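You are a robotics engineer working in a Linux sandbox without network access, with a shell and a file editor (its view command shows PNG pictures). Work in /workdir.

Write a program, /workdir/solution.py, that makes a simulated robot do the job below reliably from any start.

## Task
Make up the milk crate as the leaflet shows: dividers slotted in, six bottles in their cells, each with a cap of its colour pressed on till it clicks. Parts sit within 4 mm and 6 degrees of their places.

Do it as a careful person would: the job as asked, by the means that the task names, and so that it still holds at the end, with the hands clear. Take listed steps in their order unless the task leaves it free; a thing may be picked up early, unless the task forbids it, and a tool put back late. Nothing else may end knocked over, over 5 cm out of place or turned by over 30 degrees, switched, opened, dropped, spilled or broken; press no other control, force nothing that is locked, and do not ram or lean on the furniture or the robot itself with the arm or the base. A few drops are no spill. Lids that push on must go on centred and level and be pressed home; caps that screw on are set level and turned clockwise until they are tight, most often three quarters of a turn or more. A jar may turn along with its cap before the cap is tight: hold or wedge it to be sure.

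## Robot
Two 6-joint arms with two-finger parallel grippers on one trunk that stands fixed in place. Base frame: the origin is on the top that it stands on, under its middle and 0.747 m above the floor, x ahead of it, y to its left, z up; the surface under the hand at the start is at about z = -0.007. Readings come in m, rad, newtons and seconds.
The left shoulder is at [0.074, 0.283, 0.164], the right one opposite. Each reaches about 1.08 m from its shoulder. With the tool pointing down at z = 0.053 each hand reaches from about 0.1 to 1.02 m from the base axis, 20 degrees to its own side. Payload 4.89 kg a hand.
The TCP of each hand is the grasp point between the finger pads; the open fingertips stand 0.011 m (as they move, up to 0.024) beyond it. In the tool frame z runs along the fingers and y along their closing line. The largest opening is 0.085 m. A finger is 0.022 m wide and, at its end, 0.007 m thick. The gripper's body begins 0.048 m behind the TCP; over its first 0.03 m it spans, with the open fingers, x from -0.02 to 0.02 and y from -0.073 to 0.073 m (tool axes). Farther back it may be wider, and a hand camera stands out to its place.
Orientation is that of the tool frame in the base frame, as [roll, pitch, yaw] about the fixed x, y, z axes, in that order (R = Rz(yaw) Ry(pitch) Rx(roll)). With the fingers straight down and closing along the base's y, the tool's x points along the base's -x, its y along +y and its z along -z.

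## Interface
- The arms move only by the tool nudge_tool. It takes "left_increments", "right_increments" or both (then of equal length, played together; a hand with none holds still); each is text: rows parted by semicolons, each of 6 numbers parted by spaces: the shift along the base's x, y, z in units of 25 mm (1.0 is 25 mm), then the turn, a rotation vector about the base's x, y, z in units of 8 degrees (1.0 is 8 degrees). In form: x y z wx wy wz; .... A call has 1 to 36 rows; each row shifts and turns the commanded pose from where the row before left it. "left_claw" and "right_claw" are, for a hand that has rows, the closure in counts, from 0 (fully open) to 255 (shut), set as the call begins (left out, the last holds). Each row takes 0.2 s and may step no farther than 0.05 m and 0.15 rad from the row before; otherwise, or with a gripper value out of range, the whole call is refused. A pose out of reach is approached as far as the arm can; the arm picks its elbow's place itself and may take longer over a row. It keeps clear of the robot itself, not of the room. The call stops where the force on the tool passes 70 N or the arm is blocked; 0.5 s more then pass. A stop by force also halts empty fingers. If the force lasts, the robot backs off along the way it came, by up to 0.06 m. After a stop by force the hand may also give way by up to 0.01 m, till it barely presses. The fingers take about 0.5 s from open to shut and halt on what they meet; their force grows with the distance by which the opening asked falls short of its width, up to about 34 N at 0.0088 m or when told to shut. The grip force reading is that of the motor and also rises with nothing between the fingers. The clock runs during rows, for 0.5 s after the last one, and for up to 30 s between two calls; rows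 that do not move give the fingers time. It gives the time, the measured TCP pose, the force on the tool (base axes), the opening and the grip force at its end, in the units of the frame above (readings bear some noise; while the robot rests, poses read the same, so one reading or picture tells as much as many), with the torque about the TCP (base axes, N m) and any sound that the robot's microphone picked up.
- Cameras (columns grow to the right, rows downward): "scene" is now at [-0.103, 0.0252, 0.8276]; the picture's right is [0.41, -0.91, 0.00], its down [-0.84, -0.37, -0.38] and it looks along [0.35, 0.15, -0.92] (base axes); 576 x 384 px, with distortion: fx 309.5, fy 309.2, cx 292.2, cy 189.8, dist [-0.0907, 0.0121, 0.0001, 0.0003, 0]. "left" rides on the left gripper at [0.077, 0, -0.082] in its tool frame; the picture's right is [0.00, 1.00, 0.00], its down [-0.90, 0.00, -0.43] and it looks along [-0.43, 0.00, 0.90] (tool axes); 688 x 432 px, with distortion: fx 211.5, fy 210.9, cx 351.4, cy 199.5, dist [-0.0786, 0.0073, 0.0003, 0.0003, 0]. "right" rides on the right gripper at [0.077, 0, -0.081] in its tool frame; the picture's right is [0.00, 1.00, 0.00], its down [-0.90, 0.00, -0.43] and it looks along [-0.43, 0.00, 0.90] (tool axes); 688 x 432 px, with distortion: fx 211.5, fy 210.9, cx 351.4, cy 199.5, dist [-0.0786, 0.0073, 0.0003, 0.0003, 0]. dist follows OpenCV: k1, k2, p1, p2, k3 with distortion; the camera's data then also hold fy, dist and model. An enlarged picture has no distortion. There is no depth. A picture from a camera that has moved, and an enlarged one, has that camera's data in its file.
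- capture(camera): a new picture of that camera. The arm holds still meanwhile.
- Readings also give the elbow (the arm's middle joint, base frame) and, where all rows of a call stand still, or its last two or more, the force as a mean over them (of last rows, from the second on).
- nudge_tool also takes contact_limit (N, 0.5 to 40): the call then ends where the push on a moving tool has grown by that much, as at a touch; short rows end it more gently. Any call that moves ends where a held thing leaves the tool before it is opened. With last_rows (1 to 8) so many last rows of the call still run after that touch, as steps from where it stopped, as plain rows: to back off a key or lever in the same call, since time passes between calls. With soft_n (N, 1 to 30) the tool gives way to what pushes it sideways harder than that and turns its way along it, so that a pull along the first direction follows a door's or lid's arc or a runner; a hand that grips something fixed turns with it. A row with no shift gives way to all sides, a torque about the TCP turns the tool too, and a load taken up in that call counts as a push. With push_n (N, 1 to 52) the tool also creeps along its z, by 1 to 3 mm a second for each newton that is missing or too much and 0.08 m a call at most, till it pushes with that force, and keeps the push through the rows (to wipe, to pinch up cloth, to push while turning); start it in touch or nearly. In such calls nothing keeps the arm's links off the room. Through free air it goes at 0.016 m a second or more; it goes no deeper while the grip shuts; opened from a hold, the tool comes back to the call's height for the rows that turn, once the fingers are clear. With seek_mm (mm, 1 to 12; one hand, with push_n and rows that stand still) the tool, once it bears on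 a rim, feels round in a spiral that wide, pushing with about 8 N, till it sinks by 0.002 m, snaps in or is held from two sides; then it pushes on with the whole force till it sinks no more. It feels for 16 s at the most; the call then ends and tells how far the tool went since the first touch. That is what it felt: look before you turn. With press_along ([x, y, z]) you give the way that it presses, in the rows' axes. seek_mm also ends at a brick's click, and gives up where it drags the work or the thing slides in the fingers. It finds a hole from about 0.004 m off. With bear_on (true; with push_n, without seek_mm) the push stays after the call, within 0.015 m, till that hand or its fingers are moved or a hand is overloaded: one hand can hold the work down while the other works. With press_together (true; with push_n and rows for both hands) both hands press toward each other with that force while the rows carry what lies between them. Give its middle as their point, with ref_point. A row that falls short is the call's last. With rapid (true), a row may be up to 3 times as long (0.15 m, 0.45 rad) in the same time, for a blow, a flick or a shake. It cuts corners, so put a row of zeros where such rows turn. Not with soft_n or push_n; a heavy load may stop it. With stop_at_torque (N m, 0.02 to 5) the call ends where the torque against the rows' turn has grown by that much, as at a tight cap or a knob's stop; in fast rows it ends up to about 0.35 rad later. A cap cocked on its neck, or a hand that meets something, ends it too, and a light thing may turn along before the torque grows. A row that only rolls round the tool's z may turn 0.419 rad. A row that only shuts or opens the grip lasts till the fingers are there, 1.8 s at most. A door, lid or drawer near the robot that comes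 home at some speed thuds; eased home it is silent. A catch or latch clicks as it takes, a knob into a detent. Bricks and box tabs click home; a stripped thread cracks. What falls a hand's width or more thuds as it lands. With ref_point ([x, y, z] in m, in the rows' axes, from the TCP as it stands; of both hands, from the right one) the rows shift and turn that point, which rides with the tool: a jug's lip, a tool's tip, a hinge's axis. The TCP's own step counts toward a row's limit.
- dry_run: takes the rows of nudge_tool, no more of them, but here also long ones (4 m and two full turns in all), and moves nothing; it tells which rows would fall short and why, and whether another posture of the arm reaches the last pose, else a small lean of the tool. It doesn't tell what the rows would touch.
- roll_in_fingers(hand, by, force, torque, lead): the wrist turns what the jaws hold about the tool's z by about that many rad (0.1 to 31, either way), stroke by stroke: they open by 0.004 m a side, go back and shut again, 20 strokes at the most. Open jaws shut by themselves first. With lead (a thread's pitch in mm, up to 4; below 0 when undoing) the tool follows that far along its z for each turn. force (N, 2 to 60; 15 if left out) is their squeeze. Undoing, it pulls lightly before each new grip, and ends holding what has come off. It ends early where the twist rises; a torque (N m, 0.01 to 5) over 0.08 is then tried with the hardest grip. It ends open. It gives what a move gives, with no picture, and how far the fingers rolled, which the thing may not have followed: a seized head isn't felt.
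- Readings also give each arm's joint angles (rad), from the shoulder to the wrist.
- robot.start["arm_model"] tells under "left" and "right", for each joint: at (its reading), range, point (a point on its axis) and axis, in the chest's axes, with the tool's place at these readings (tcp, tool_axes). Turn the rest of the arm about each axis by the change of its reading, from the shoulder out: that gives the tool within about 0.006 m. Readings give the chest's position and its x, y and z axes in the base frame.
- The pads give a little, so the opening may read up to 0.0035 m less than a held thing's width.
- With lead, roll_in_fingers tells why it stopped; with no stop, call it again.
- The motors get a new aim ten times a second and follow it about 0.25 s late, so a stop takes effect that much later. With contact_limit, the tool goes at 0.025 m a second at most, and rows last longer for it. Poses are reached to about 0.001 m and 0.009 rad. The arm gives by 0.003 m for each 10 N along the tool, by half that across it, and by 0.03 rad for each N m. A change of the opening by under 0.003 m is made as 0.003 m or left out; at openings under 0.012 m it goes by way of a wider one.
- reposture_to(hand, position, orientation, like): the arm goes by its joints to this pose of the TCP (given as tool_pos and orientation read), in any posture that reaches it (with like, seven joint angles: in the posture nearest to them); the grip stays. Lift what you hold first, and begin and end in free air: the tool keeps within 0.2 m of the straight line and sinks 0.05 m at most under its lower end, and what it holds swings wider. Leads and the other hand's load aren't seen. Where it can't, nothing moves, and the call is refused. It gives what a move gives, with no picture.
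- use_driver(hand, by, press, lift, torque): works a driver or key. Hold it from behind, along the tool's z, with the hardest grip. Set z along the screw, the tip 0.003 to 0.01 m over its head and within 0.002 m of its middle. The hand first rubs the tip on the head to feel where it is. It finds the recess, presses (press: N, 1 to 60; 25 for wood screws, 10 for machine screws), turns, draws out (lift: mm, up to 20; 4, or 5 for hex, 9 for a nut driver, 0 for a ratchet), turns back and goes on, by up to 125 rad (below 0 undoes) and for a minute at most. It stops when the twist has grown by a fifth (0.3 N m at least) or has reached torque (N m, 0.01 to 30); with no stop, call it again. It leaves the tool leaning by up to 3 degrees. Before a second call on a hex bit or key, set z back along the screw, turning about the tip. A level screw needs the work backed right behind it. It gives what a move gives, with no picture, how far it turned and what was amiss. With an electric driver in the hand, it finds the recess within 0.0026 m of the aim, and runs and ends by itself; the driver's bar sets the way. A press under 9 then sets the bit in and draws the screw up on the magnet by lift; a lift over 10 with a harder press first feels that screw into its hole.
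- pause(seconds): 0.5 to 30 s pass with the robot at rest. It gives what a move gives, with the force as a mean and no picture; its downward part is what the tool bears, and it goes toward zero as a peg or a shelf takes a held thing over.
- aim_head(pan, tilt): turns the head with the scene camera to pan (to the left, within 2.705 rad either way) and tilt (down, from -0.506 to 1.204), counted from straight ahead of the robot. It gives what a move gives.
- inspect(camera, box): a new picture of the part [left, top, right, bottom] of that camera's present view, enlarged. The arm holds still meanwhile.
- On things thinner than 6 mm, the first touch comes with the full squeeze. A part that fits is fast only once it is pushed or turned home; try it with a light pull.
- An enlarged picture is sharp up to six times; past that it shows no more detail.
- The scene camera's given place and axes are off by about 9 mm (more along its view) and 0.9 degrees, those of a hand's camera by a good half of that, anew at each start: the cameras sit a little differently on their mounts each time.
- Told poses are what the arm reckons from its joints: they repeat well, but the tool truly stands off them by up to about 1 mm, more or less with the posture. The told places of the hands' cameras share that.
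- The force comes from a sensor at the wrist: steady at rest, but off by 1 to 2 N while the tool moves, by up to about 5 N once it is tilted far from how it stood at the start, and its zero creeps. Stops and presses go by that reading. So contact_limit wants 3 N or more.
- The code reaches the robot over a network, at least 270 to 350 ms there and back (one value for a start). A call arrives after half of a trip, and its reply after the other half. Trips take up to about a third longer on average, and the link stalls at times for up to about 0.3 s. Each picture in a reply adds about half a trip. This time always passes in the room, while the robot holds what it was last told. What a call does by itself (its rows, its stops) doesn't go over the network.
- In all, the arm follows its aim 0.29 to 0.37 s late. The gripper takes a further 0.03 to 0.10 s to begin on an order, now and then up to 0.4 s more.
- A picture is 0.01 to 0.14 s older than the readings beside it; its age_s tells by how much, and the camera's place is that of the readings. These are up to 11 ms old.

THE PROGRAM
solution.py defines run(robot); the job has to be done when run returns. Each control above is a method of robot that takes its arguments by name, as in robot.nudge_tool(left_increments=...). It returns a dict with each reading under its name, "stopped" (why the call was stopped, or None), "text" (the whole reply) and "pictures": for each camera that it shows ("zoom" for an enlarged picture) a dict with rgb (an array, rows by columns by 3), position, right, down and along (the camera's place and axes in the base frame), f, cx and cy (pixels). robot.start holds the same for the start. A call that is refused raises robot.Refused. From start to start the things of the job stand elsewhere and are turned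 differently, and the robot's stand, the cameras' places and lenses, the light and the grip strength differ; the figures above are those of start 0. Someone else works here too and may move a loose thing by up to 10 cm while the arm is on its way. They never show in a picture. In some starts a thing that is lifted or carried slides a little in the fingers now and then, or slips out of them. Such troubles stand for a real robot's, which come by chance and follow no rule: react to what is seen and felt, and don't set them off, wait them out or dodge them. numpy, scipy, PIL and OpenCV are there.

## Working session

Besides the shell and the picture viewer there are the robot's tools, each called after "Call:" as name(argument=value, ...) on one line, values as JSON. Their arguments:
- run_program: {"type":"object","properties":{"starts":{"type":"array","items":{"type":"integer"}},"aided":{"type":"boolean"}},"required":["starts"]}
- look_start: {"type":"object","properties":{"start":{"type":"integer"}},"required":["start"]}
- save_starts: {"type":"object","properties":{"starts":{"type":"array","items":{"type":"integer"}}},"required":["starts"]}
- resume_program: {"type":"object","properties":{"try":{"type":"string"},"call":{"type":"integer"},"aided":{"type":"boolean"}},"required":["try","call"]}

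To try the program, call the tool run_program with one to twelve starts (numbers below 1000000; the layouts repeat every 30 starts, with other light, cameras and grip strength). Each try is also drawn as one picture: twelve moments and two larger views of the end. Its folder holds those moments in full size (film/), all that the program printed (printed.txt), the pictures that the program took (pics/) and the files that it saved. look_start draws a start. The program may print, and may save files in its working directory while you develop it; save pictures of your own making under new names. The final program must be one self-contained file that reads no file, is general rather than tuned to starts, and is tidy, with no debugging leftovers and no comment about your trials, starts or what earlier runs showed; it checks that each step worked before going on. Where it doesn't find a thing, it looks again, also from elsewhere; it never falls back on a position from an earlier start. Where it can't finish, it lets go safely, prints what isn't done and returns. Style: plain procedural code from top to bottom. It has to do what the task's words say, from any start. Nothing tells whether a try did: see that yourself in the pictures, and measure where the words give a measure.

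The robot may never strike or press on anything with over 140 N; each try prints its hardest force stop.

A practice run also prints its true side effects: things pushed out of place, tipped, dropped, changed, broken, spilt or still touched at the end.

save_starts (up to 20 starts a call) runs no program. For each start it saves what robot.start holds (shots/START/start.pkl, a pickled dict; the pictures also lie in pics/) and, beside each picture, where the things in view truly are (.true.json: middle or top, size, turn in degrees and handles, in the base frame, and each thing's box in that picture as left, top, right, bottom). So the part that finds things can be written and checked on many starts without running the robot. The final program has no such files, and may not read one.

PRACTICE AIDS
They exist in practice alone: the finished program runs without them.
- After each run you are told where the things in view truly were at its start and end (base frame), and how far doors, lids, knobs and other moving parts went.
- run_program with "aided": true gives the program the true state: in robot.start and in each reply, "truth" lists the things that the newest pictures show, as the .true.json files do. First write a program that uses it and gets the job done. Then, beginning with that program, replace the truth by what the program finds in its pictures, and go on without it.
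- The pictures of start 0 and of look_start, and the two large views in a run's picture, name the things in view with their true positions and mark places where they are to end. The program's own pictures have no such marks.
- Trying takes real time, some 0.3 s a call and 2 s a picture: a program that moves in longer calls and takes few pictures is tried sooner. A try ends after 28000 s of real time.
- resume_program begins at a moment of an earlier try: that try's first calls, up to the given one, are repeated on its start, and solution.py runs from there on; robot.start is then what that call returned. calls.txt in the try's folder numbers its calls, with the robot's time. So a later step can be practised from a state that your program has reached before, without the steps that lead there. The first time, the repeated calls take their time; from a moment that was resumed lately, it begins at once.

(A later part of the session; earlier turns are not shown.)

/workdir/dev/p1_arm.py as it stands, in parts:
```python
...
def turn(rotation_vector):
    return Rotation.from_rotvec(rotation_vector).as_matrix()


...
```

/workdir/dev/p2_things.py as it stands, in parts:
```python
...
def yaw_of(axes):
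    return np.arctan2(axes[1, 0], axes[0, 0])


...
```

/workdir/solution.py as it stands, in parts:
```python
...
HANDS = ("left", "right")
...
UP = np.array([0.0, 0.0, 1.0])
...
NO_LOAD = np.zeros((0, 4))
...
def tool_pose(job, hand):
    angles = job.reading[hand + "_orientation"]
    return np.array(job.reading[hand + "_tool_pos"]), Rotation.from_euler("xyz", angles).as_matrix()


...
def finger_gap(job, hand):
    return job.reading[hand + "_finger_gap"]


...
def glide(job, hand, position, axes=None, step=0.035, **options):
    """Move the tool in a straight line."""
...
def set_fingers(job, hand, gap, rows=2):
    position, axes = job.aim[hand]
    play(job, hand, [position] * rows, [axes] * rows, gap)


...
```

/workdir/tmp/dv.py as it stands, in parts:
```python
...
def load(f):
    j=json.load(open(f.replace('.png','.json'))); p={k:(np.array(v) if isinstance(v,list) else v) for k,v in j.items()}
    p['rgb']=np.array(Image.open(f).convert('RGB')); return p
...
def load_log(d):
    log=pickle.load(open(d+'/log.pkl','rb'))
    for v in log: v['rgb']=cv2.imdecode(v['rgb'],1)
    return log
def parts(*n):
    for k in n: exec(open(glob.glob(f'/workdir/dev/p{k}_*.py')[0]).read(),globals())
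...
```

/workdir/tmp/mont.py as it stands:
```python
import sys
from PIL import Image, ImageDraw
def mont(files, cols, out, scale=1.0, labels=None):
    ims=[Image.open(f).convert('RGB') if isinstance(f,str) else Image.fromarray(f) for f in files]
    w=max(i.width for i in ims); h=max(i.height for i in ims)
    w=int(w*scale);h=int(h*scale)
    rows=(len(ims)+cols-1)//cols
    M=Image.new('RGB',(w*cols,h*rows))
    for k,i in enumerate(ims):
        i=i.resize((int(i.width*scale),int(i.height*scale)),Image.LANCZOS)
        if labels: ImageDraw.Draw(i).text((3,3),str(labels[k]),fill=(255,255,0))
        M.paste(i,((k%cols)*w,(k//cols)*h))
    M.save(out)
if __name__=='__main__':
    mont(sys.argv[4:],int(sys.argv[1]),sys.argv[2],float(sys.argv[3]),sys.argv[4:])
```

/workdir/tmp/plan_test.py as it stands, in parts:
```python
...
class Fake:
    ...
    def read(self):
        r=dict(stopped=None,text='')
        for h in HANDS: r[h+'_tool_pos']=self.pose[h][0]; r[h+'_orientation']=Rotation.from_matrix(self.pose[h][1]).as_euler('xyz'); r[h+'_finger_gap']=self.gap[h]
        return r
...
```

View /workdir/runs/014_start8/film.png

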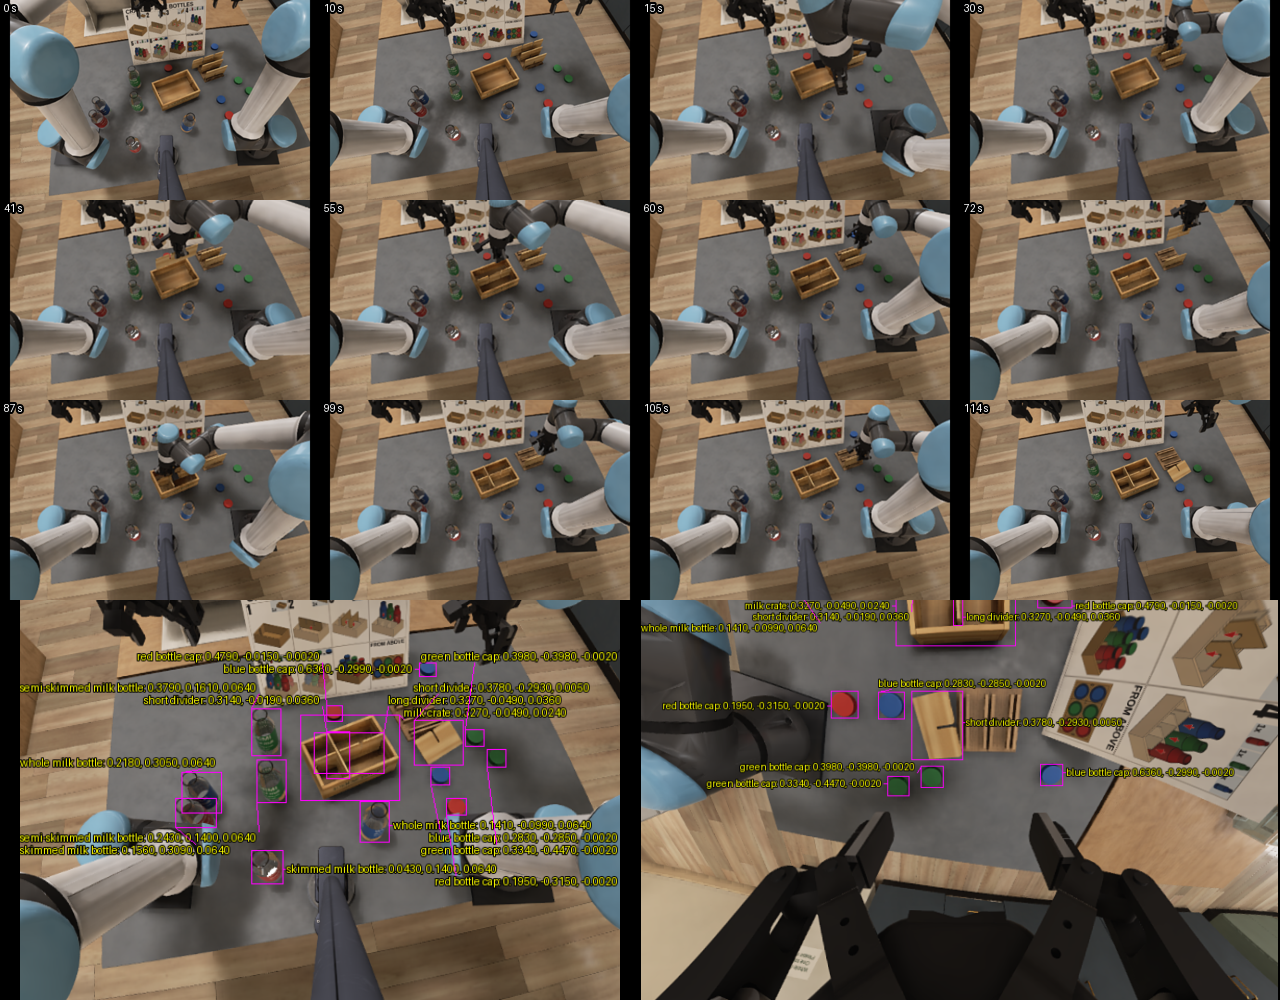

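```bash
cd /workdir && for s in 8 3; do echo == $s; grep -v '^$' runs/014_start$s/printed.txt | cut -c1-200 | head -70; done
```

```text
== 8
  18.8 --- long divider None right 0.0 [ 0.506 -0.232 -0.001]
  35.2 lifted  [ 0.  -0.4  0.5] tilt 0 gap 0.004 F [0.  0.4 0. ] [-0.05  0.   -0.02]
  38.2 over  [-0.7 -0.2 -0.1] tilt 0 gap 0.004 F [-0.3  0.5 -0.2] [-0.06 -0.05  0.  ]
  42.6 near  [-0.2 -0.2 -0. ] tilt 0 gap 0.004 F [ 0.4  0.5 -0.2] [-0.07  0.07  0.01]
  42.6 err [ 0.2  0.2 -0. ] [ 0.0039  0.0035 -0.0037]
  49.4 stop touch [0.0003 0.0003 0.0042] [0.  0.6 1.3]
  52.8 placed [0. 0. 0.]
  55.0 --- short divider None right 0.0 [ 0.464 -0.248 -0.001]
  69.9 lifted  [ 0.   0.2 -0.1] tilt 0 gap 0.004 F [ 0.2  0.7 -0.6] [-0.09  0.03 -0.01]
  76.0 over  [-0.   0.6  0.4] tilt 0 gap 0.004 F [-0.1  0.3 -0.2] [-0.01 -0.03  0.  ]
  80.4 near  [-0.9  0.3  0.1] tilt 0 gap 0.004 F [0.5 1.  0.2] [-0.13  0.05  0.02]
  80.4 err [0.2 0.  0.2] [ 0.0011 -0.0039 -0.0053]
  87.2 stop touch [-0.0004 -0.0002  0.0041] [-0.5  0.5  0.2]
  90.7 placed [-0.0007  0.0003  0.    ]
  92.9 --- short divider None right 0.0 [ 0.422 -0.264 -0.001]
 108.8 LOST lift stopped in row 5 (right hand): the held thing left the tool; the commanded pose is now the measured one None 0.0 [ 0.4303 -0.2841  0.2092] grip at [ 0.43  -0.285  0.06 ]
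 113.4 now [ 0.378 -0.293  0.005] 110
 113.4 no grip
== 3
  17.2 --- long divider None left 0.0 [ 0.436 -0.188  0.   ]
  36.4 lifted  [-1.1 -0.1 -0. ] tilt 0 gap 0.004 F [ 0.3 -0.3 -0.1] [ 0.04  0.04 -0.01]
  39.4 over  [-0.9  0.1  0.4] tilt 0 gap 0.004 F [ 0.2 -0.2  0. ] [0.04 0.04 0.  ]
  43.5 near  [-1.  -0.5 -0.2] tilt 0 gap 0.004 F [-0.1  0.   0.4] [ 0.01 -0.02  0.  ]
  43.5 err [ 0.4  0.  -0.2] [ 0.0002 -0.0036 -0.0002]
  50.1 stop touch [ 0.     -0.0007  0.0041] [0.5 0.8 1.7]
  53.4 placed [0. 0. 0.]
  55.5 --- short divider None left 0.0 [ 0.349 -0.211  0.   ]
  70.0 lifted  [-0.2 -0.1  1. ] tilt 0 gap 0.004 F [-0.3 -0.2 -0.1] [ 0.04 -0.03 -0.02]
  73.7 over  [-0.9  0.5  1.6] tilt 0 gap 0.004 F [-0.1  0.3 -0.1] [-0.03 -0.02 -0.01]
  77.8 near  [-1.1  1.1  1. ] tilt 0 gap 0.004 F [0.3 0.1 0.4] [0.   0.05 0.01]
  77.8 err [ 0.3 -0.3 -0. ] [0.0036 0.0002 0.0002]
  84.3 stop touch [-0.0004 -0.0004  0.0047] [-0.5 -0.1  1.9]
  87.6 placed [0.001  0.0006 0.    ]
  89.7 --- short divider None left 0.0 [ 0.393 -0.2    0.   ]
 105.5 lifted  [ 0.4 -0.5 -0.1] tilt 0 gap 0.004 F [ 0.3 -0.3 -0.1] [ 0.04  0.04 -0.01]
 109.8 over  [0.1 0.2 1.3] tilt 0 gap 0.004 F [ 0.  -0.2  0.1] [0.04 0.   0.  ]
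 113.9 near  [0.6 0.4 1. ] tilt 0 gap 0.004 F [0.2 0.3 0.1] [-0.05  0.01 -0.01]
 113.9 err [ 0.3 -0.4 -0. ] [-0.0017  0.0019 -0.0038]
 120.5 stop touch [ 0.0001 -0.0001  0.0039] [0.3 0.3 1.7]
 124.0 placed [0.0001 0.0003 0.    ]
 126.2 --- bottle blue left 0 [ 0.267  0.367 -0.008]
 141.8 lifted  [-0.6  0.3  1.5] tilt 0 gap 0.036 F [ 0.4  0.  -1.7] [ 0.    0.04 -0.01]
 145.8 over  [-0.7  1.5  0.7] tilt 1 gap 0.036 F [ 0.7  0.2 -1.7] [0.  0.1 0. ]
 150.0 near  [-0.1  0.6  0.4] tilt 1 gap 0.036 F [-0.2 -0.1 -1.3] [ 0.03 -0.01  0.01]
 150.0 err [ 0.2 -0.  -0.6] [ 0.0002 -0.0021  0.0023]
 156.6 stop touch [ 0.0006 -0.0003  0.005 ] [ 0.3 -0.3 -1.4]
 160.0 MOVED short divider None [0.25  0.006 0.   ] [0.251 0.006 0.   ] 0 -15.0
 160.0 MOVED bottle blue [ 0.22  -0.029  0.   ] [ 0.222 -0.02   0.   ] 0 -169.0
 160.0 placed [ 0.0085 -0.0021  0.    ]
 161.6 --- bottle green left 0 [ 0.064  0.15  -0.008]
 176.3 lifted  [0.1 0.3 1. ] tilt 0 gap 0.036 F [ 0.2 -0.2 -1.7] [ 0.03  0.03 -0.01]
 179.2 over  [ 0.4 -0.2  1. ] tilt 0 gap 0.036 F [ 0.2  0.2 -0.7] [-0.03  0.02  0.  ]
 183.4 near  [ 0.6 -0.1  1.2] tilt 0 gap 0.036 F [ 0.4  0.4 -1.2] [-0.05  0.06  0.  ]
 183.4 err [0.2 0.3 0.2] [-0.0008 -0.0024  0.0022]
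 186.3 stop touch [ 0.0003 -0.0003  0.0789] [ 0.5  0.5 -0.8]
 188.1 over  [0.7 0.3 0.9] tilt 0 gap 0.036 F [ 0.6 -0.2 -1.7] [ 0.01  0.1  -0.03]
 191.1 near  [0.5 0.7 0.8] tilt 0 gap 0.036 F [ 0.7 -0.2 -1.8] [0.04 0.09 0.01]
 191.1 err [-0.   0.1 -0.2] [-0.0008 -0.0024  0.0022]
 193.4 stop touch [0.0001 0.0001 0.079 ] [ 0.5  0.2 -1.2]
 195.2 over  [1.  0.1 0.9] tilt 0 gap 0.036 F [ 0.8 -0.4 -2. ] [ 0.05  0.13 -0.01]
 198.3 near  [0.9 0.7 1. ] tilt 1 gap 0.036 F [ 1.  1. -1.] [-0.03  0.17  0.02]
 198.3 err [-0.3 -0.   0. ] [ 0.0009 -0.0013  0.0022]
 200.6 stop touch [0.0003 0.0002 0.079 ] [ 0.6  0.3 -0.8]
 202.4 over  [0.8 0.4 1.6] tilt 1 gap 0.036 F [ 0.5 -0.1 -1.7] [ 0.01  0.08 -0.02]
 205.5 near  [ 1.  -0.3  1.3] tilt 1 gap 0.036 F [ 0.9  0.4 -1.6] [-0.06  0.12  0.01]
 205.5 err [ 0.1 -0.   0.3] [-0.0008 -0.0024  0.0022]
 207.8 stop touch [-0.0002 -0.0001  0.0791] [ 0.7 -0.2 -0.9]
 209.6 over  [0.8 0.  0.8] tilt 1 gap 0.036 F [ 1.   0.4 -1.5] [-0.06  0.14 -0.01]
 212.8 near  [0.4 0.  0.8] tilt 1 gap 0.036 F [ 0.2 -0.2 -1.3] [0.02 0.03 0.01]
 212.8 err [ 0.  -0.1 -0.2] [-0.0008 -0.0024  0.0022]
 215.0 stop touch [ 0.0002 -0.0003  0.0791] [ 0.3 -0.1 -0.9]
 216.9 cannot insert
```

```bash
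cd /workdir && cat > tmp/a.py <<'E'
exec(open('tmp/dv.py').read())
L=load_log('runs/014_start3')
ims=[];lab=[]
for v in L:
    if 120<v['t']<165 and v['tag'] in('placed','over','near'):
        ims.append(v['rgb']);lab.append('%s %.0f'%(v['tag'],v['t']))
        print(v['tag'],v['t'],[(t['name'][:8],t['centre'],t['yaw'],t['tilt']) for t in v['truth'] if 'divider' in t['name'] or 'crate' in t['name'] or 'whole' in t['name']])
mont(ims,2,'tmp/m1.png',1.0,lab)
E
python3 tmp/a.py; grep -n '' runs/014_start3/calls.txt | sed -n 75,100p | cut -c1-260
```

```text
placed 124.0 [('milk cra', [0.249, 0.037, 0.025], 93.0, 0), ('long div', [0.249, 0.037, 0.037], -87.0, 0), ('short di', [0.25, 0.006, 0.037], 3.0, 0), ('short di', [0.247, 0.069, 0.037], -177.0, 0), ('whole mi', [0.267, 0.367, 0.065], 8.0, 0), ('whole mi', [0.409, 0.091, 0.065], -154.0, 0)]
over 145.8 [('milk cra', [0.249, 0.037, 0.025], 93.0, 0), ('long div', [0.249, 0.037, 0.037], -87.0, 0), ('short di', [0.25, 0.006, 0.037], 3.0, 0), ('short di', [0.247, 0.069, 0.037], -177.0, 0), ('whole mi', [0.221, -0.028, 0.244], -76.0, 1), ('whole mi', [0.409, 0.091, 0.065], -154.0, 0)]
over 145.8 [('milk cra', [0.249, 0.037, 0.025], 93.0, 0), ('long div', [0.249, 0.037, 0.037], -87.0, 0), ('short di', [0.25, 0.006, 0.037], 3.0, 0), ('short di', [0.247, 0.069, 0.037], -177.0, 0), ('whole mi', [0.221, -0.028, 0.244], -76.0, 1), ('whole mi', [0.409, 0.091, 0.065], -154.0, 0)]
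near 150.0 [('milk cra', [0.249, 0.037, 0.025], 93.0, 0), ('long div', [0.249, 0.037, 0.037], -87.0, 0), ('short di', [0.25, 0.006, 0.037], 3.0, 0), ('short di', [0.247, 0.069, 0.037], -177.0, 0), ('whole mi', [0.221, -0.028, 0.157], -76.0, 1), ('whole mi', [0.409, 0.091, 0.065], -154.0, 0)]
near 150.0 [('milk cra', [0.249, 0.037, 0.025], 93.0, 0), ('long div', [0.249, 0.037, 0.037], -87.0, 0), ('short di', [0.25, 0.006, 0.037], 3.0, 0), ('short di', [0.247, 0.069, 0.037], -177.0, 0), ('whole mi', [0.221, -0.028, 0.157], -76.0, 1), ('whole mi', [0.409, 0.091, 0.065], -154.0, 0)]
placed 160.0 [('milk cra', [0.249, 0.037, 0.025], 93.0, 0), ('long div', [0.249, 0.038, 0.037], -87.0, 0), ('short di', [0.251, 0.006, 0.037], -12.0, 0), ('short di', [0.247, 0.07, 0.037], -177.0, 1), ('whole mi', [0.222, -0.02, 0.073], -76.0, 0), ('whole mi', [0.409, 0.091, 0.065], -154.0, 0)]
75:75 120.5 s nudge_tool
76:76 122.1 s nudge_tool
77:77 124.0 s nudge_tool
78:78 124.4 s capture
79:79 126.2 s nudge_tool
80:80 130.3 s nudge_tool
81:81 130.6 s capture
82:82 131.9 s nudge_tool
83:83 132.3 s capture
84:84 132.8 s inspect
85:85 136.5 s nudge_tool
86:86 138.3 s nudge_tool
87:87 139.9 s nudge_tool
88:88 141.8 s nudge_tool
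89:89 142.1 s capture
90:90 145.8 s nudge_tool
91:91 146.2 s capture
92:92 146.6 s inspect
93:93 148.0 s nudge_tool
94:94 150.0 s nudge_tool
95:95 150.3 s capture
96:96 150.8 s inspect
97:97 156.6 s nudge_tool
98:98 158.2 s nudge_tool
99:99 160.0 s nudge_tool
100:100 160.3 s capture
```

View /workdir/tmp/m1.png

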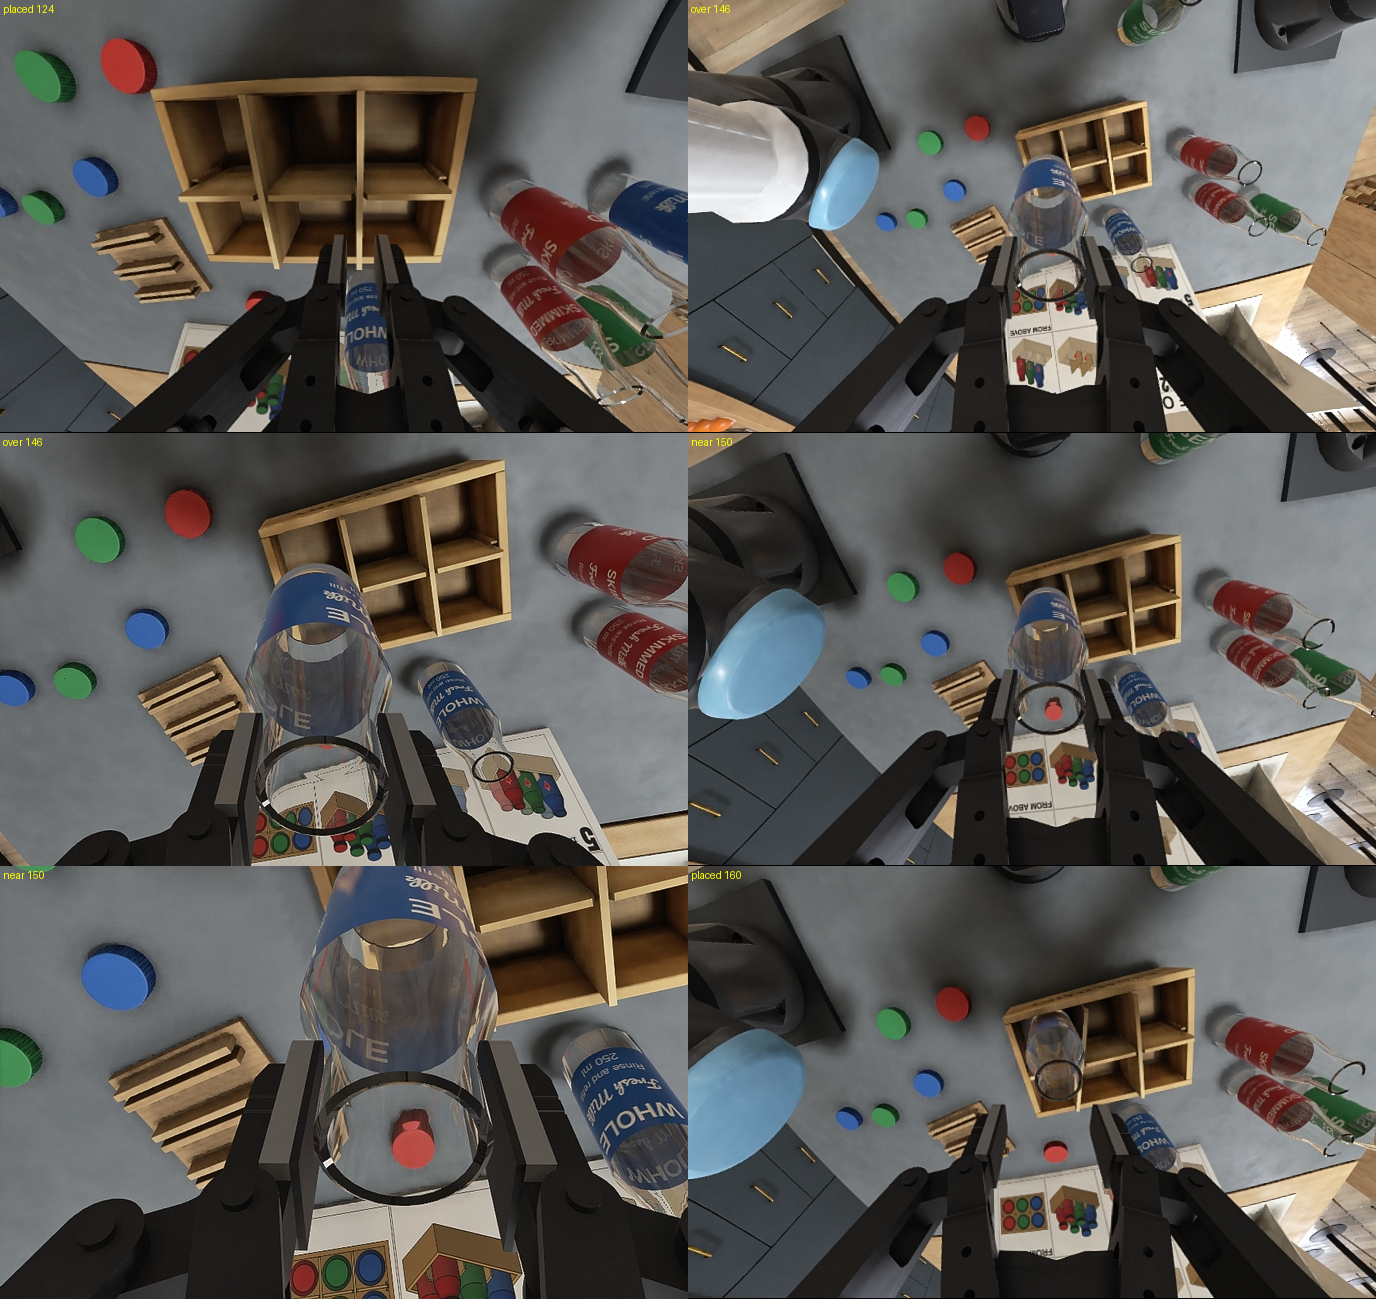

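```bash
cd /workdir && cp solution.py dev/aided_solution.py && cat > dev/x8.py <<'E'
def run(robot):
    job=SimpleNamespace(robot=robot,reading=robot.start,heard='',table=-0.005,things=[],load={h:NO_LOAD for h in HANDS})
    job.aim={h:tool_pose(job,h) for h in HANDS}
    h='left'
    def tell(tag):
        r=robot.capture(camera=h)
        print(tag,job.reading['t'],job.reading[h+'_tool_pos'],job.reading[h+'_force'],job.reading[h+'_finger_gap'],job.reading.get('heard'),[(t['name'][:8],t['centre'],t['yaw'],t['tilt']) for t in r['truth'] if 'short' in t['name'] and t['centre'][1]<0.03 or 'whole' in t['name'] and t['centre'][0]<0.3])
    print(robot.start['text'][:1500])
    tell('stop')
    set_fingers(job,h,0.048); tell('open')
    glide(job,h,job.aim[h][0]+0.06*UP,step=0.015); tell('up')
E
cat dev/p[0-4]*.py dev/p7*.py dev/x8.py > solution.py
```

```text
(no output)
```

Call:
resume_program(try="014_start3", call=97, aided=true)

```text
start 3: the program ran to its end; ended at 162 s after 5 calls; force stops 0; side effects: none; picture: runs/015_start3/film.png
truly, at the start (base frame, m): milk crate middle [0.248, 0.038, 0.025], turned 93.0 degrees; long divider middle [0.436, -0.188, 0.037], turned -75.0 degrees; short divider middle [0.349, -0.211, 0.037], turned -75.0 degrees; short divider middle [0.393, -0.2, 0.037], turned -75.0 degrees; whole milk bottle middle [0.267, 0.367, 0.065], turned 8.0 degrees; whole milk bottle middle [0.409, 0.091, 0.065], turned -154.0 degrees; semi-skimmed milk bottle middle [0.064, 0.15, 0.065], turned 166.0 degrees; semi-skimmed milk bottle middle [0.428, 0.401, 0.065], turned 113.0 degrees; skimmed milk bottle middle [0.282, 0.242, 0.065], turned -44.0 degrees; skimmed milk bottle middle [0.378, 0.279, 0.065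], turned -129.0 degrees; blue bottle cap middle [0.27, -0.227, -0.001], turned -40.0 degrees; blue bottle cap middle [0.309, -0.417, -0.001], turned -159.0 degrees; green bottle cap middle [0.167, -0.236, -0.001], turned 2.0 degrees; green bottle cap middle [0.315, -0.338, -0.001], turned 85.0 degrees; red bottle cap middle [0.457, -0.055, -0.001], turned -174.0 degrees; red bottle cap middle [0.163, -0.139, -0.001], turned 97.0 degrees
truly, at the end (base frame, m): milk crate middle [0.249, 0.037, 0.025], turned 93.0 degrees; long divider middle [0.249, 0.038, 0.037], turned -87.0 degrees; short divider middle [0.251, 0.006, 0.037], turned -12.0 degrees; short divider middle [0.247, 0.07, 0.037], turned -177.0 degrees; whole milk bottle middle [0.222, -0.02, 0.073], turned -76.0 degrees; whole milk bottle middle [0.409, 0.091, 0.065], turned -154.0 degrees; semi-skimmed milk bottle middle [0.064, 0.15, 0.065], turned 166.0 degrees; semi-skimmed milk bottle middle [0.428, 0.401, 0.065], turned 113.0 degrees; skimmed milk bottle middle [0.282, 0.242, 0.065], turned -44.0 degrees; skimmed milk bottle middle [0.378, 0.279, 0.065], turned -129.0 degrees; blue bottle cap middle [0.27, -0.227, -0.001], turned -40.0 degrees; blue bottle cap middle [0.309, -0.417, -0.001], turned -159.0 degrees; green bottle cap middle [0.167, -0.236, -0.001], turned 2.0 degrees; green bottle cap middle [0.315, -0.338, -0.001], turned 85.0 degrees; red bottle cap middle [0.457, -0.055, -0.001], turned -174.0 degrees; red bottle cap middle [0.163, -0.139, -0.001], turned 97.0 degrees
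t: 156.6
left_tool_pos: [0.2209, -0.029, 0.1475]
left_orientation: [3.14, 0.002, 2.935]
left_force: [0.3, -0.3, -1.4]
left_torque: [0.04, 0.06, 0.02]
left_finger_gap: 0.036
left_gripper_force: 30.4
left_joint angles: [0.942, 0.047, 0.0, 2.056, 2.105, 1.573, 0.737]
left_elbow: [0.066, 0.3999, 0.589]
right_tool_pos: [0.3706, -0.5029, 0.41]
right_orientation: [3.138, -0.002, 2.168]
right_force: [-0.1, 0.1, -0.1]
right_torque: [0.01, -0.02, -0.02]
right_finger_gap: 0.0853
right_gripper_force: 0.0
right_joint angles: [-0.693, -0.452, 0.0, 1.749, 1.297, 1.567, 0.281]
right_elbow: [-0.0781, -0.2961, 0.5461]
left joints allow a turn about the tool's z of: [3.665, -2.269]
chest position: [0.0001, -0.0002, 0.1639]
chest axes: [[1.0, 0.0, 0.0], [0.0, 1.0, 0.0], [0.0, 0.0, 1.0]]
head pan, tilt: [0.002, 1.201]
stopped in row 23 (left hand): the force on the tool changed by as much as was asked; the commanded pose now lies on the row's line, as far along as the tool got
stop 156.6 [0.2209, -0.029, 0.1475] [0.3, -0.3, -1.4] 0.036 None [('short di', [0.25, 0.006, 0.037], 3.0, 0), ('whole mi', [0.222, -0.028, 0.073], -76.0, 0)]
open 158.7 [0.2201, -0.0287, 0.1479] [0.2, 0.5, 0.6] 0.049 None [('short di', [0.251, 0.006, 0.037], -12.0, 0), ('whole mi', [0.222, -0.021, 0.073], -76.0, 1)]
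up 161.2 [0.22, -0.0288, 0.2079] [0.4, -0.1, 0.2] 0.0482 None [('short di', [0.251, 0.006, 0.037], -12.0, 0), ('whole mi', [0.222, -0.02, 0.073], -76.0, 0)]
```

```bash
cd /workdir && sed -i "s/    set_fingers(job,h,0.048); tell('open')/    for g in (0.033,0.039,0.048): set_fingers(job,h,g); tell('open %.3f'%g)/; /robot.start\['text'\]/d" dev/x8.py && cat dev/p[0-4]*.py dev/p7*.py dev/x8.py > solution.py
```

```text
(no output)
```

Call:
resume_program(try="014_start3", call=97, aided=true)

```text
start 3: the program ran to its end; ended at 165 s after 9 calls; force stops 0; side effects: none; picture: runs/016_start3/film.png
truly, at the start (base frame, m): milk crate middle [0.248, 0.038, 0.025], turned 93.0 degrees; long divider middle [0.436, -0.188, 0.037], turned -75.0 degrees; short divider middle [0.349, -0.211, 0.037], turned -75.0 degrees; short divider middle [0.393, -0.2, 0.037], turned -75.0 degrees; whole milk bottle middle [0.267, 0.367, 0.065], turned 8.0 degrees; whole milk bottle middle [0.409, 0.091, 0.065], turned -154.0 degrees; semi-skimmed milk bottle middle [0.064, 0.15, 0.065], turned 166.0 degrees; semi-skimmed milk bottle middle [0.428, 0.401, 0.065], turned 113.0 degrees; skimmed milk bottle middle [0.282, 0.242, 0.065], turned -44.0 degrees; skimmed milk bottle middle [0.378, 0.279, 0.065], turned -129.0 degrees; blue bottle cap middle [0.27, -0.227, -0.001], turned -40.0 degrees; blue bottle cap middle [0.309, -0.417, -0.001], turned -159.0 degrees; green bottle cap middle [0.167, -0.236, -0.001], turned 2.0 degrees; green bottle cap middle [0.315, -0.338, -0.001], turned 85.0 degrees; red bottle cap middle [0.457, -0.055, -0.001], turned -174.0 degrees; red bottle cap middle [0.163, -0.139, -0.001], turned 97.0 degrees
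truly, at the end (base frame, m): milk crate middle [0.249, 0.037, 0.025], turned 93.0 degrees; long divider middle [0.249, 0.037, 0.037], turned -87.0 degrees; short divider middle [0.25, 0.006, 0.037], turned 2.0 degrees; short divider middle [0.247, 0.069, 0.037], turned -177.0 degrees; whole milk bottle middle [0.221, -0.025, 0.073], turned -77.0 degrees; whole milk bottle middle [0.409, 0.091, 0.065], turned -154.0 degrees; semi-skimmed milk bottle middle [0.064, 0.15, 0.065], turned 166.0 degrees; semi-skimmed milk bottle middle [0.428, 0.401, 0.065], turned 113.0 degrees; skimmed milk bottle middle [0.282, 0.242, 0.065], turned -44.0 degrees; skimmed milk bottle middle [0.378, 0.279, 0.065], turned -129.0 degrees; blue bottle cap middle [0.27, -0.227, -0.001], turned -40.0 degrees; blue bottle cap middle [0.309, -0.417, -0.001], turned -159.0 degrees; green bottle cap middle [0.167, -0.236, -0.001], turned 2.0 degrees; green bottle cap middle [0.315, -0.338, -0.001], turned 85.0 degrees; red bottle cap middle [0.457, -0.055, -0.001], turned -174.0 degrees; red bottle cap middle [0.163, -0.139, -0.001], turned 97.0 degrees
stop 156.6 [0.2209, -0.029, 0.1475] [0.3, -0.3, -1.4] 0.036 None [('short di', [0.25, 0.006, 0.037], 3.0, 0), ('whole mi', [0.222, -0.028, 0.073], -76.0, 0)]
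open 0.033 158.5 [0.2201, -0.0288, 0.1474] [0.7, -0.3, -0.8] 0.036 None [('short di', [0.25, 0.006, 0.037], 3.0, 0), ('whole mi', [0.221, -0.028, 0.073], -76.0, 0)]
open 0.039 160.3 [0.2204, -0.0288, 0.1477] [0.3, 0.3, 0.4] 0.0389 None [('short di', [0.25, 0.006, 0.037], 3.0, 1), ('whole mi', [0.221, -0.026, 0.073], -77.0, 1)]
open 0.048 162.4 [0.2204, -0.0288, 0.1476] [-0.2, -0.1, 0.9] 0.0475 None [('short di', [0.25, 0.006, 0.037], 2.0, 0), ('whole mi', [0.221, -0.025, 0.073], -77.0, 0)]
up 164.8 [0.2202, -0.0289, 0.2072] [0.2, 0.0, 0.2] 0.0475 None [('short di', [0.25, 0.006, 0.037], 2.0, 0), ('whole mi', [0.221, -0.025, 0.073], -77.0, 0)]
```

```bash
cd /workdir && sed -i "s/(0.033,0.039,0.048)/(0.030,0.0333,0.0367,0.040,0.048)/" dev/x8.py && cat dev/p[0-4]*.py dev/p7*.py dev/x8.py > solution.py; grep -v '^$' runs/014_start7/printed.txt | cut -c1-200 | sed -n '/^ 2[0-4]/p'; grep -n '' runs/014_start7/calls.txt | awk '$2>225 && $2<240'
```

```text
 200.1 stop touch [0.0004 0.0003 0.005 ] [-0.1  0.1 -1.7]
 203.5 placed [-0.0015 -0.0001  0.    ]
 205.3 --- bottle green right 0 [ 0.435  0.1   -0.002]
 219.8 lifted  [-0.6  0.5  0.4] tilt 0 gap 0.036 F [-0.2  0.2 -2.4] [-0.03 -0.04  0.02]
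 222.9 over  [-0.4 -0.2  0.7] tilt 1 gap 0.036 F [ 0.5 -0.2 -2. ] [0.01 0.06 0.  ]
 227.2 near  [-0.6  0.1  0.7] tilt 1 gap 0.036 F [-0.4 -1.1 -1.3] [ 0.14 -0.07  0.02]
 227.2 err [-0.1  0.   0.7] [ 0.0012  0.0035 -0.0011]
 234.1 stop touch [0.0004 0.0005 0.0051] [-0.4 -0.5 -1.4]
 237.7 MOVED short divider None [ 0.214 -0.033  0.006] [ 0.214 -0.033  0.006] 0 -4.0
 237.7 MOVED bottle green [ 0.252 -0.06   0.006] [ 0.246 -0.058  0.006] 0 285.0
 237.7 placed [ 0.0052 -0.0025  0.    ]
 239.5 --- bottle red right 0 [ 0.437 -0.057 -0.002]
137:137 225.2 s nudge_tool
138:138 227.2 s nudge_tool
139:139 227.7 s capture
140:140 228.2 s inspect
141:141 234.1 s nudge_tool
142:142 235.8 s nudge_tool
143:143 237.7 s nudge_tool
144:144 238.1 s capture
145:145 239.5 s nudge_tool
```

Call:
resume_program(try="014_start3", call=97, aided=true)

```text
start 3: the program ran to its end; ended at 170 s after 13 calls; force stops 0; side effects: none; picture: runs/017_start3/film.png
truly, at the start (base frame, m): milk crate middle [0.248, 0.038, 0.025], turned 93.0 degrees; long divider middle [0.436, -0.188, 0.037], turned -75.0 degrees; short divider middle [0.349, -0.211, 0.037], turned -75.0 degrees; short divider middle [0.393, -0.2, 0.037], turned -75.0 degrees; whole milk bottle middle [0.267, 0.367, 0.065], turned 8.0 degrees; whole milk bottle middle [0.409, 0.091, 0.065], turned -154.0 degrees; semi-skimmed milk bottle middle [0.064, 0.15, 0.065], turned 166.0 degrees; semi-skimmed milk bottle middle [0.428, 0.401, 0.065], turned 113.0 degrees; skimmed milk bottle middle [0.282, 0.242, 0.065], turned -44.0 degrees; skimmed milk bottle middle [0.378, 0.279, 0.065], turned -129.0 degrees; blue bottle cap middle [0.27, -0.227, -0.001], turned -40.0 degrees; blue bottle cap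 middle [0.309, -0.417, -0.001], turned -159.0 degrees; green bottle cap middle [0.167, -0.236, -0.001], turned 2.0 degrees; green bottle cap middle [0.315, -0.338, -0.001], turned 85.0 degrees; red bottle cap middle [0.457, -0.055, -0.001], turned -174.0 degrees; red bottle cap middle [0.163, -0.139, -0.001], turned 97.0 degrees
truly, at the end (base frame, m): milk crate middle [0.249, 0.037, 0.025], turned 93.0 degrees; long divider middle [0.249, 0.038, 0.037], turned -87.0 degrees; short divider middle [0.251, 0.006, 0.037], turned -9.0 degrees; short divider middle [0.247, 0.069, 0.037], turned -177.0 degrees; whole milk bottle middle [0.222, -0.022, 0.073], turned -77.0 degrees; whole milk bottle middle [0.409, 0.091, 0.065], turned -154.0 degrees; semi-skimmed milk bottle middle [0.064, 0.15, 0.065], turned 166.0 degrees; semi-skimmed milk bottle middle [0.428, 0.401, 0.065], turned 113.0 degrees; skimmed milk bottle middle [0.282, 0.242, 0.065], turned -44.0 degrees; skimmed milk bottle middle [0.378, 0.279, 0.065], turned -129.0 degrees; blue bottle cap middle [0.27, -0.227, -0.001], turned -40.0 degrees; blue bottle cap middle [0.309, -0.417, -0.001], turned -159.0 degrees; green bottle cap middle [0.167, -0.236, -0.001], turned 2.0 degrees; green bottle cap middle [0.315, -0.338, -0.001], turned 85.0 degrees; red bottle cap middle [0.457, -0.055, -0.001], turned -174.0 degrees; red bottle cap middle [0.163, -0.139, -0.001], turned 97.0 degrees
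stop 156.6 [0.2209, -0.029, 0.1475] [0.3, -0.3, -1.4] 0.036 None [('short di', [0.25, 0.006, 0.037], 3.0, 0), ('whole mi', [0.222, -0.028, 0.073], -76.0, 0)]
open 0.030 158.5 [0.2201, -0.0288, 0.1474] [0.5, -0.2, -0.8] 0.036 None [('short di', [0.25, 0.006, 0.037], 3.0, 0), ('whole mi', [0.221, -0.028, 0.073], -76.0, 0)]
open 0.033 160.3 [0.2203, -0.0288, 0.1474] [0.3, 0.4, -0.9] 0.036 None [('short di', [0.25, 0.006, 0.037], 3.0, 0), ('whole mi', [0.22, -0.028, 0.073], -76.0, 0)]
open 0.037 162.8 [0.2206, -0.0287, 0.1478] [0.2, 1.2, 2.2] 0.0371 None [('short di', [0.251, 0.006, 0.037], -9.0, 0), ('whole mi', [0.221, -0.025, 0.074], -77.0, 3)]
open 0.040 164.7 [0.2206, -0.0287, 0.1478] [0.3, 0.5, 0.7] 0.0403 None [('short di', [0.251, 0.006, 0.037], -9.0, 0), ('whole mi', [0.221, -0.024, 0.074], -77.0, 2)]
open 0.048 166.7 [0.2206, -0.0286, 0.1478] [0.8, 0.2, 0.7] 0.0482 None [('short di', [0.251, 0.006, 0.037], -9.0, 0), ('whole mi', [0.222, -0.022, 0.073], -77.0, 0)]
up 169.1 [0.2206, -0.0287, 0.2079] [0.1, 0.4, 0.3] 0.0482 None [('short di', [0.251, 0.006, 0.037], -9.0, 0), ('whole mi', [0.222, -0.022, 0.073], -77.0, 0)]
```

```bash
cd /workdir && cat > tmp/a.py <<'E'
exec(open('tmp/dv.py').read())
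parts(0,1,2)
for d in sorted(glob.glob('runs/014_start*')):
    L=pickle.load(open(d+'/log.pkl','rb'))
    last=None
    for v in L:
        if v.get('kind')=='bottle' and v['tag']=='near': last=v
        if v.get('kind')=='bottle' and v['tag']=='placed':
            p,R=last['tool'][last['camera']]
            f=lambda v:min((t for t in v['truth'] if t['name'].endswith('bottle')),key=lambda t:np.linalg.norm((t['centre']-p)[:2]))
            a,b=f(last),f(v); dd=np.array(b['centre'])-a['centre']; dd[2]=0
            c=[t for t in v['truth'] if 'crate' in t['name']][0]
            print(d[-8:],v['t'],'tilt',a['tilt'],last['hold']['tilt'],'d tool',(R.T@dd*1000).round(1)[:2],'crate',(turn(np.radians(c['yaw'])*UP).T@(np.array(b['centre'])-c['centre'])*1000).round(1)[:2],a['yaw'],b['yaw'],'yaw rel tool',round((a['yaw']-np.degrees(yaw_of(R)))%360), last['gap'][last['camera']])
print(a)
E
python3 tmp/a.py
```

```text
4_start0 168.6 tilt 1 0.6 d tool [ 0.6 -0.7] crate [ 1.2 31. ] 139.0 139.0 yaw rel tool 270 0.0361
4_start0 212.8 tilt 0 0 d tool [0. 0.] crate [64.4 32.6] 94.0 94.0 yaw rel tool 150 0.0363
4_start0 247.1 tilt 0 0 d tool [0. 0.] crate [-63.9  32.5] -11.0 -11.0 yaw rel tool 30 0.0361
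4_start0 281.7 tilt 0 0 d tool [0. 0.] crate [ -0.2 -32.1] -161.0 -161.0 yaw rel tool 240 0.0361
4_start0 321.9 tilt 0 0 d tool [ 0.8 -0.7] crate [-63.4 -31.7] -55.0 -55.0 yaw rel tool 76 0.0352
4_start0 358.3 tilt 0 0 d tool [ 0.8 -0.7] crate [ 65.  -31.6] 94.0 94.0 yaw rel tool 225 0.0352
_start10 181.0 tilt 0 0 d tool [0.8 0.6] crate [-64.6  33. ] -36.0 -36.0 yaw rel tool 15 0.0348
_start10 216.0 tilt 1 0 d tool [-0.8  2.1] crate [-0.7 34.1] 9.0 9.0 yaw rel tool 105 0.0348
_start10 257.0 tilt 0 0 d tool [ 1.  -0.1] crate [63.4 32.3] -81.0 -81.0 yaw rel tool 105 0.0348
_start10 291.6 tilt 0 0 d tool [0. 0.] crate [-64.2 -31.6] 24.0 24.0 yaw rel tool 240 0.036
_start10 327.8 tilt 0 0 d tool [0. 0.] crate [ 63.7 -31. ] 39.0 39.0 yaw rel tool 240 0.036
_start10 364.1 tilt 0 0 d tool [0. 0.] crate [  0.4 -31.2] -21.0 -21.0 yaw rel tool 165 0.0348
_start11 165.0 tilt 0 0 d tool [0. 0.] crate [ 0.5 31.9] -54.0 -54.0 yaw rel tool 105 0.0348
_start11 221.6 tilt 0 0 d tool [ 0.9 -0.4] crate [63.8 32.3] -21.0 -21.0 yaw rel tool 183 0.036
_start11 255.9 tilt 0 0 d tool [0. 0.] crate [-63.8  32. ] -129.0 -129.0 yaw rel tool 75 0.0348
_start11 289.5 tilt 0 0 d tool [ 0.1 -2.2] crate [  1.  -33.6] -69.0 -68.0 yaw rel tool 135 0.0348
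_start11 328.7 tilt 0 0 d tool [ 0.5 -1.3] crate [-64.2 -33.2] 159.0 164.0 yaw rel tool 3 0.036
_start16 172.0 tilt 0 0 d tool [-0.5 -1.3] crate [-64.7  31.1] 7.0 7.0 yaw rel tool 75 0.0347
_start16 206.8 tilt 0 0 d tool [0. 0.] crate [64.4 32.4] 67.0 67.0 yaw rel tool 150 0.036
_start16 242.8 tilt 0 0 d tool [-0.6 -0.8] crate [-1.2 31.4] 82.0 82.0 yaw rel tool 210 0.036
_start16 276.1 tilt 0 0 d tool [0. 0.] crate [-63.3 -31.5] -68.0 -68.0 yaw rel tool 45 0.0347
_start16 310.8 tilt 0 0 d tool [-0.6 -0.8] crate [ -0.9 -32.1] -127.0 -127.0 yaw rel tool 1 0.036
_start16 345.9 tilt 0 0 d tool [ 0.8 -0.6] crate [ 64.7 -31.1] 112.0 112.0 yaw rel tool 240 0.036
4_start3 160.0 tilt 1 0 d tool [0.7 8. ] crate [-55.5  29.9] -76.0 -76.0 yaw rel tool 116 0.036
4_start5 157.3 tilt 0 0 d tool [0. 0.] crate [-0.2 31.3] -159.0 -159.0 yaw rel tool 359 0.0358
4_start5 191.8 tilt 0 0 d tool [ 0.8 -0.6] crate [64.3 31.4] -100.0 -100.0 yaw rel tool 28 0.0358
4_start5 224.1 tilt 1 0 d tool [0.4 0.9] crate [-63.8  30. ] 142.0 142.0 yaw rel tool 255 0.0349
4_start5 256.6 tilt 0 0 d tool [ 0.8 -0.6] crate [ 64.6 -32.1] 7.0 7.0 yaw rel tool 135 0.0349
4_start5 289.1 tilt 0 0 d tool [ 0.6 -0.8] crate [-63.3 -31.5] -113.0 -113.0 yaw rel tool 30 0.0365
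4_start5 321.3 tilt 0 0 d tool [-0.8  0.6] crate [ -0.8 -31.1] 127.0 127.0 yaw rel tool 255 0.0352
4_start7 168.7 tilt 0 0 d tool [ 0.2 -1. ] crate [65.4 31.1] -65.0 -65.0 yaw rel tool 195 0.0347
4_start7 203.5 tilt 1 0 d tool [0.1 1. ] crate [-65.5  31.9] 100.0 100.0 yaw rel tool 15 0.0347
4_start7 237.7 tilt 1 0 d tool [-1.2 -5.2] crate [ 5.2 29.5] 115.0 115.0 yaw rel tool 60 0.036
4_start7 272.2 tilt 0 0 d tool [0. 0.] crate [ 63.3 -32.5] -80.0 -80.0 yaw rel tool 195 0.0353
4_start7 306.6 tilt 0 0 d tool [0. 0.] crate [-64.6 -32.3] 85.0 85.0 yaw rel tool 15 0.0353
4_start7 344.0 tilt 0 0 d tool [0. 0.] crate [ -0.6 -32.4] 40.0 40.0 yaw rel tool 165 0.0357
{'name': 'semi-skimmed milk bottle', 'centre': [0.241, 0.004, 0.164], 'size': [0.056, 0.056, 0.146], 'yaw': 40.0, 'tilt': 0, 'foot_top_z': [0.091, 0.237]}
```

```bash
cd /workdir && cat > dev/x8.py <<'E'
def run(robot):
    job=SimpleNamespace(robot=robot,reading=robot.start,heard='',table=-0.005,things=[],load={h:NO_LOAD for h in HANDS})
    job.aim={h:tool_pose(job,h) for h in HANDS}
    h=min(HANDS,key=lambda h:finger_gap(job,h)); p0=job.aim[h][0]
    def tell(tag):
        r=robot.capture(camera=h)
        print(tag,job.reading['t'],job.reading[h+'_tool_pos'],job.reading[h+'_force'],job.reading[h+'_torque'],job.reading[h+'_finger_gap'],job.reading.get('heard'),[(t['name'][:8],t['centre'],t['yaw'],t['tilt']) for t in r['truth'] if ('short' in t['name'] or 'bottle' in t['name']) and np.linalg.norm((t['centre']-p0)[:2])<0.05])
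    for i in range(3): tell('stop')
    glide(job,h,p0-0.002*UP,step=0.001); tell('pressed')
    set_fingers(job,h,0.048); tell('open')
    glide(job,h,job.aim[h][0]+0.06*UP,step=0.015); tell('up')
E
cat dev/p[0-4]*.py dev/p7*.py dev/x8.py > solution.py
```

```text
(no output)
```

Call:
resume_program(try="014_start3", call=97, aided=true)

```text
start 3: the program ran to its end; ended at 165 s after 9 calls; force stops 0; side effects: none; picture: runs/018_start3/film.png
truly, at the start (base frame, m): milk crate middle [0.248, 0.038, 0.025], turned 93.0 degrees; long divider middle [0.436, -0.188, 0.037], turned -75.0 degrees; short divider middle [0.349, -0.211, 0.037], turned -75.0 degrees; short divider middle [0.393, -0.2, 0.037], turned -75.0 degrees; whole milk bottle middle [0.267, 0.367, 0.065], turned 8.0 degrees; whole milk bottle middle [0.409, 0.091, 0.065], turned -154.0 degrees; semi-skimmed milk bottle middle [0.064, 0.15, 0.065], turned 166.0 degrees; semi-skimmed milk bottle middle [0.428, 0.401, 0.065], turned 113.0 degrees; skimmed milk bottle middle [0.282, 0.242, 0.065], turned -44.0 degrees; skimmed milk bottle middle [0.378, 0.279, 0.065], turned -129.0 degrees; blue bottle cap middle [0.27, -0.227, -0.001], turned -40.0 degrees; blue bottle cap middle [0.309, -0.417, -0.001], turned -159.0 degrees; green bottle cap middle [0.167, -0.236, -0.001], turned 2.0 degrees; green bottle cap middle [0.315, -0.338, -0.001], turned 85.0 degrees; red bottle cap middle [0.457, -0.055, -0.001], turned -174.0 degrees; red bottle cap middle [0.163, -0.139, -0.001], turned 97.0 degrees
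truly, at the end (base frame, m): milk crate middle [0.249, 0.037, 0.025], turned 93.0 degrees; long divider middle [0.249, 0.038, 0.037], turned -87.0 degrees; short divider middle [0.251, 0.006, 0.037], turned -12.0 degrees; short divider middle [0.247, 0.07, 0.037], turned -177.0 degrees; whole milk bottle middle [0.222, -0.019, 0.073], turned -76.0 degrees; whole milk bottle middle [0.409, 0.091, 0.065], turned -154.0 degrees; semi-skimmed milk bottle middle [0.064, 0.15, 0.065], turned 166.0 degrees; semi-skimmed milk bottle middle [0.428, 0.401, 0.065], turned 113.0 degrees; skimmed milk bottle middle [0.282, 0.242, 0.065], turned -44.0 degrees; skimmed milk bottle middle [0.378, 0.279, 0.065], turned -129.0 degrees; blue bottle cap middle [0.27, -0.227, -0.001], turned -40.0 degrees; blue bottle cap middle [0.309, -0.417, -0.001], turned -159.0 degrees; green bottle cap middle [0.167, -0.236, -0.001], turned 2.0 degrees; green bottle cap middle [0.315, -0.338, -0.001], turned 85.0 degrees; red bottle cap middle [0.457, -0.055, -0.001], turned -174.0 degrees; red bottle cap middle [0.163, -0.139, -0.001], turned 97.0 degrees
stop 156.6 [0.2209, -0.029, 0.1475] [0.3, -0.3, -1.4] [0.04, 0.06, 0.02] 0.036 None [('short di', [0.25, 0.006, 0.037], 3.0, 0), ('whole mi', [0.222, -0.028, 0.073], -76.0, 0)]
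stop 156.6 [0.2209, -0.029, 0.1475] [0.3, -0.3, -1.4] [0.04, 0.06, 0.02] 0.036 None [('short di', [0.25, 0.006, 0.037], 3.0, 0), ('whole mi', [0.222, -0.028, 0.074], -76.0, 0)]
stop 156.6 [0.2209, -0.029, 0.1475] [0.3, -0.3, -1.4] [0.04, 0.06, 0.02] 0.036 None [('short di', [0.25, 0.006, 0.037], 3.0, 0), ('whole mi', [0.222, -0.028, 0.074], -76.0, 0)]
pressed 159.7 [0.2204, -0.0287, 0.1474] [0.5, 0.4, 3.0] [0.07, 0.1, 0.01] 0.036 None [('short di', [0.25, 0.006, 0.037], 3.0, 0), ('whole mi', [0.221, -0.028, 0.073], -76.0, 0)]
open 162.1 [0.2203, -0.0285, 0.1474] [0.5, -0.2, 0.1] [0.08, 0.06, 0.02] 0.0482 None [('short di', [0.251, 0.006, 0.037], -12.0, 0), ('whole mi', [0.222, -0.021, 0.074], -76.0, 1)]
up 164.6 [0.2199, -0.0283, 0.2051] [0.0, 0.1, 0.0] [0.0, 0.01, -0.02] 0.0482 None [('short di', [0.251, 0.006, 0.037], -12.0, 0), ('whole mi', [0.222, -0.019, 0.073], -76.0, 0)]
```

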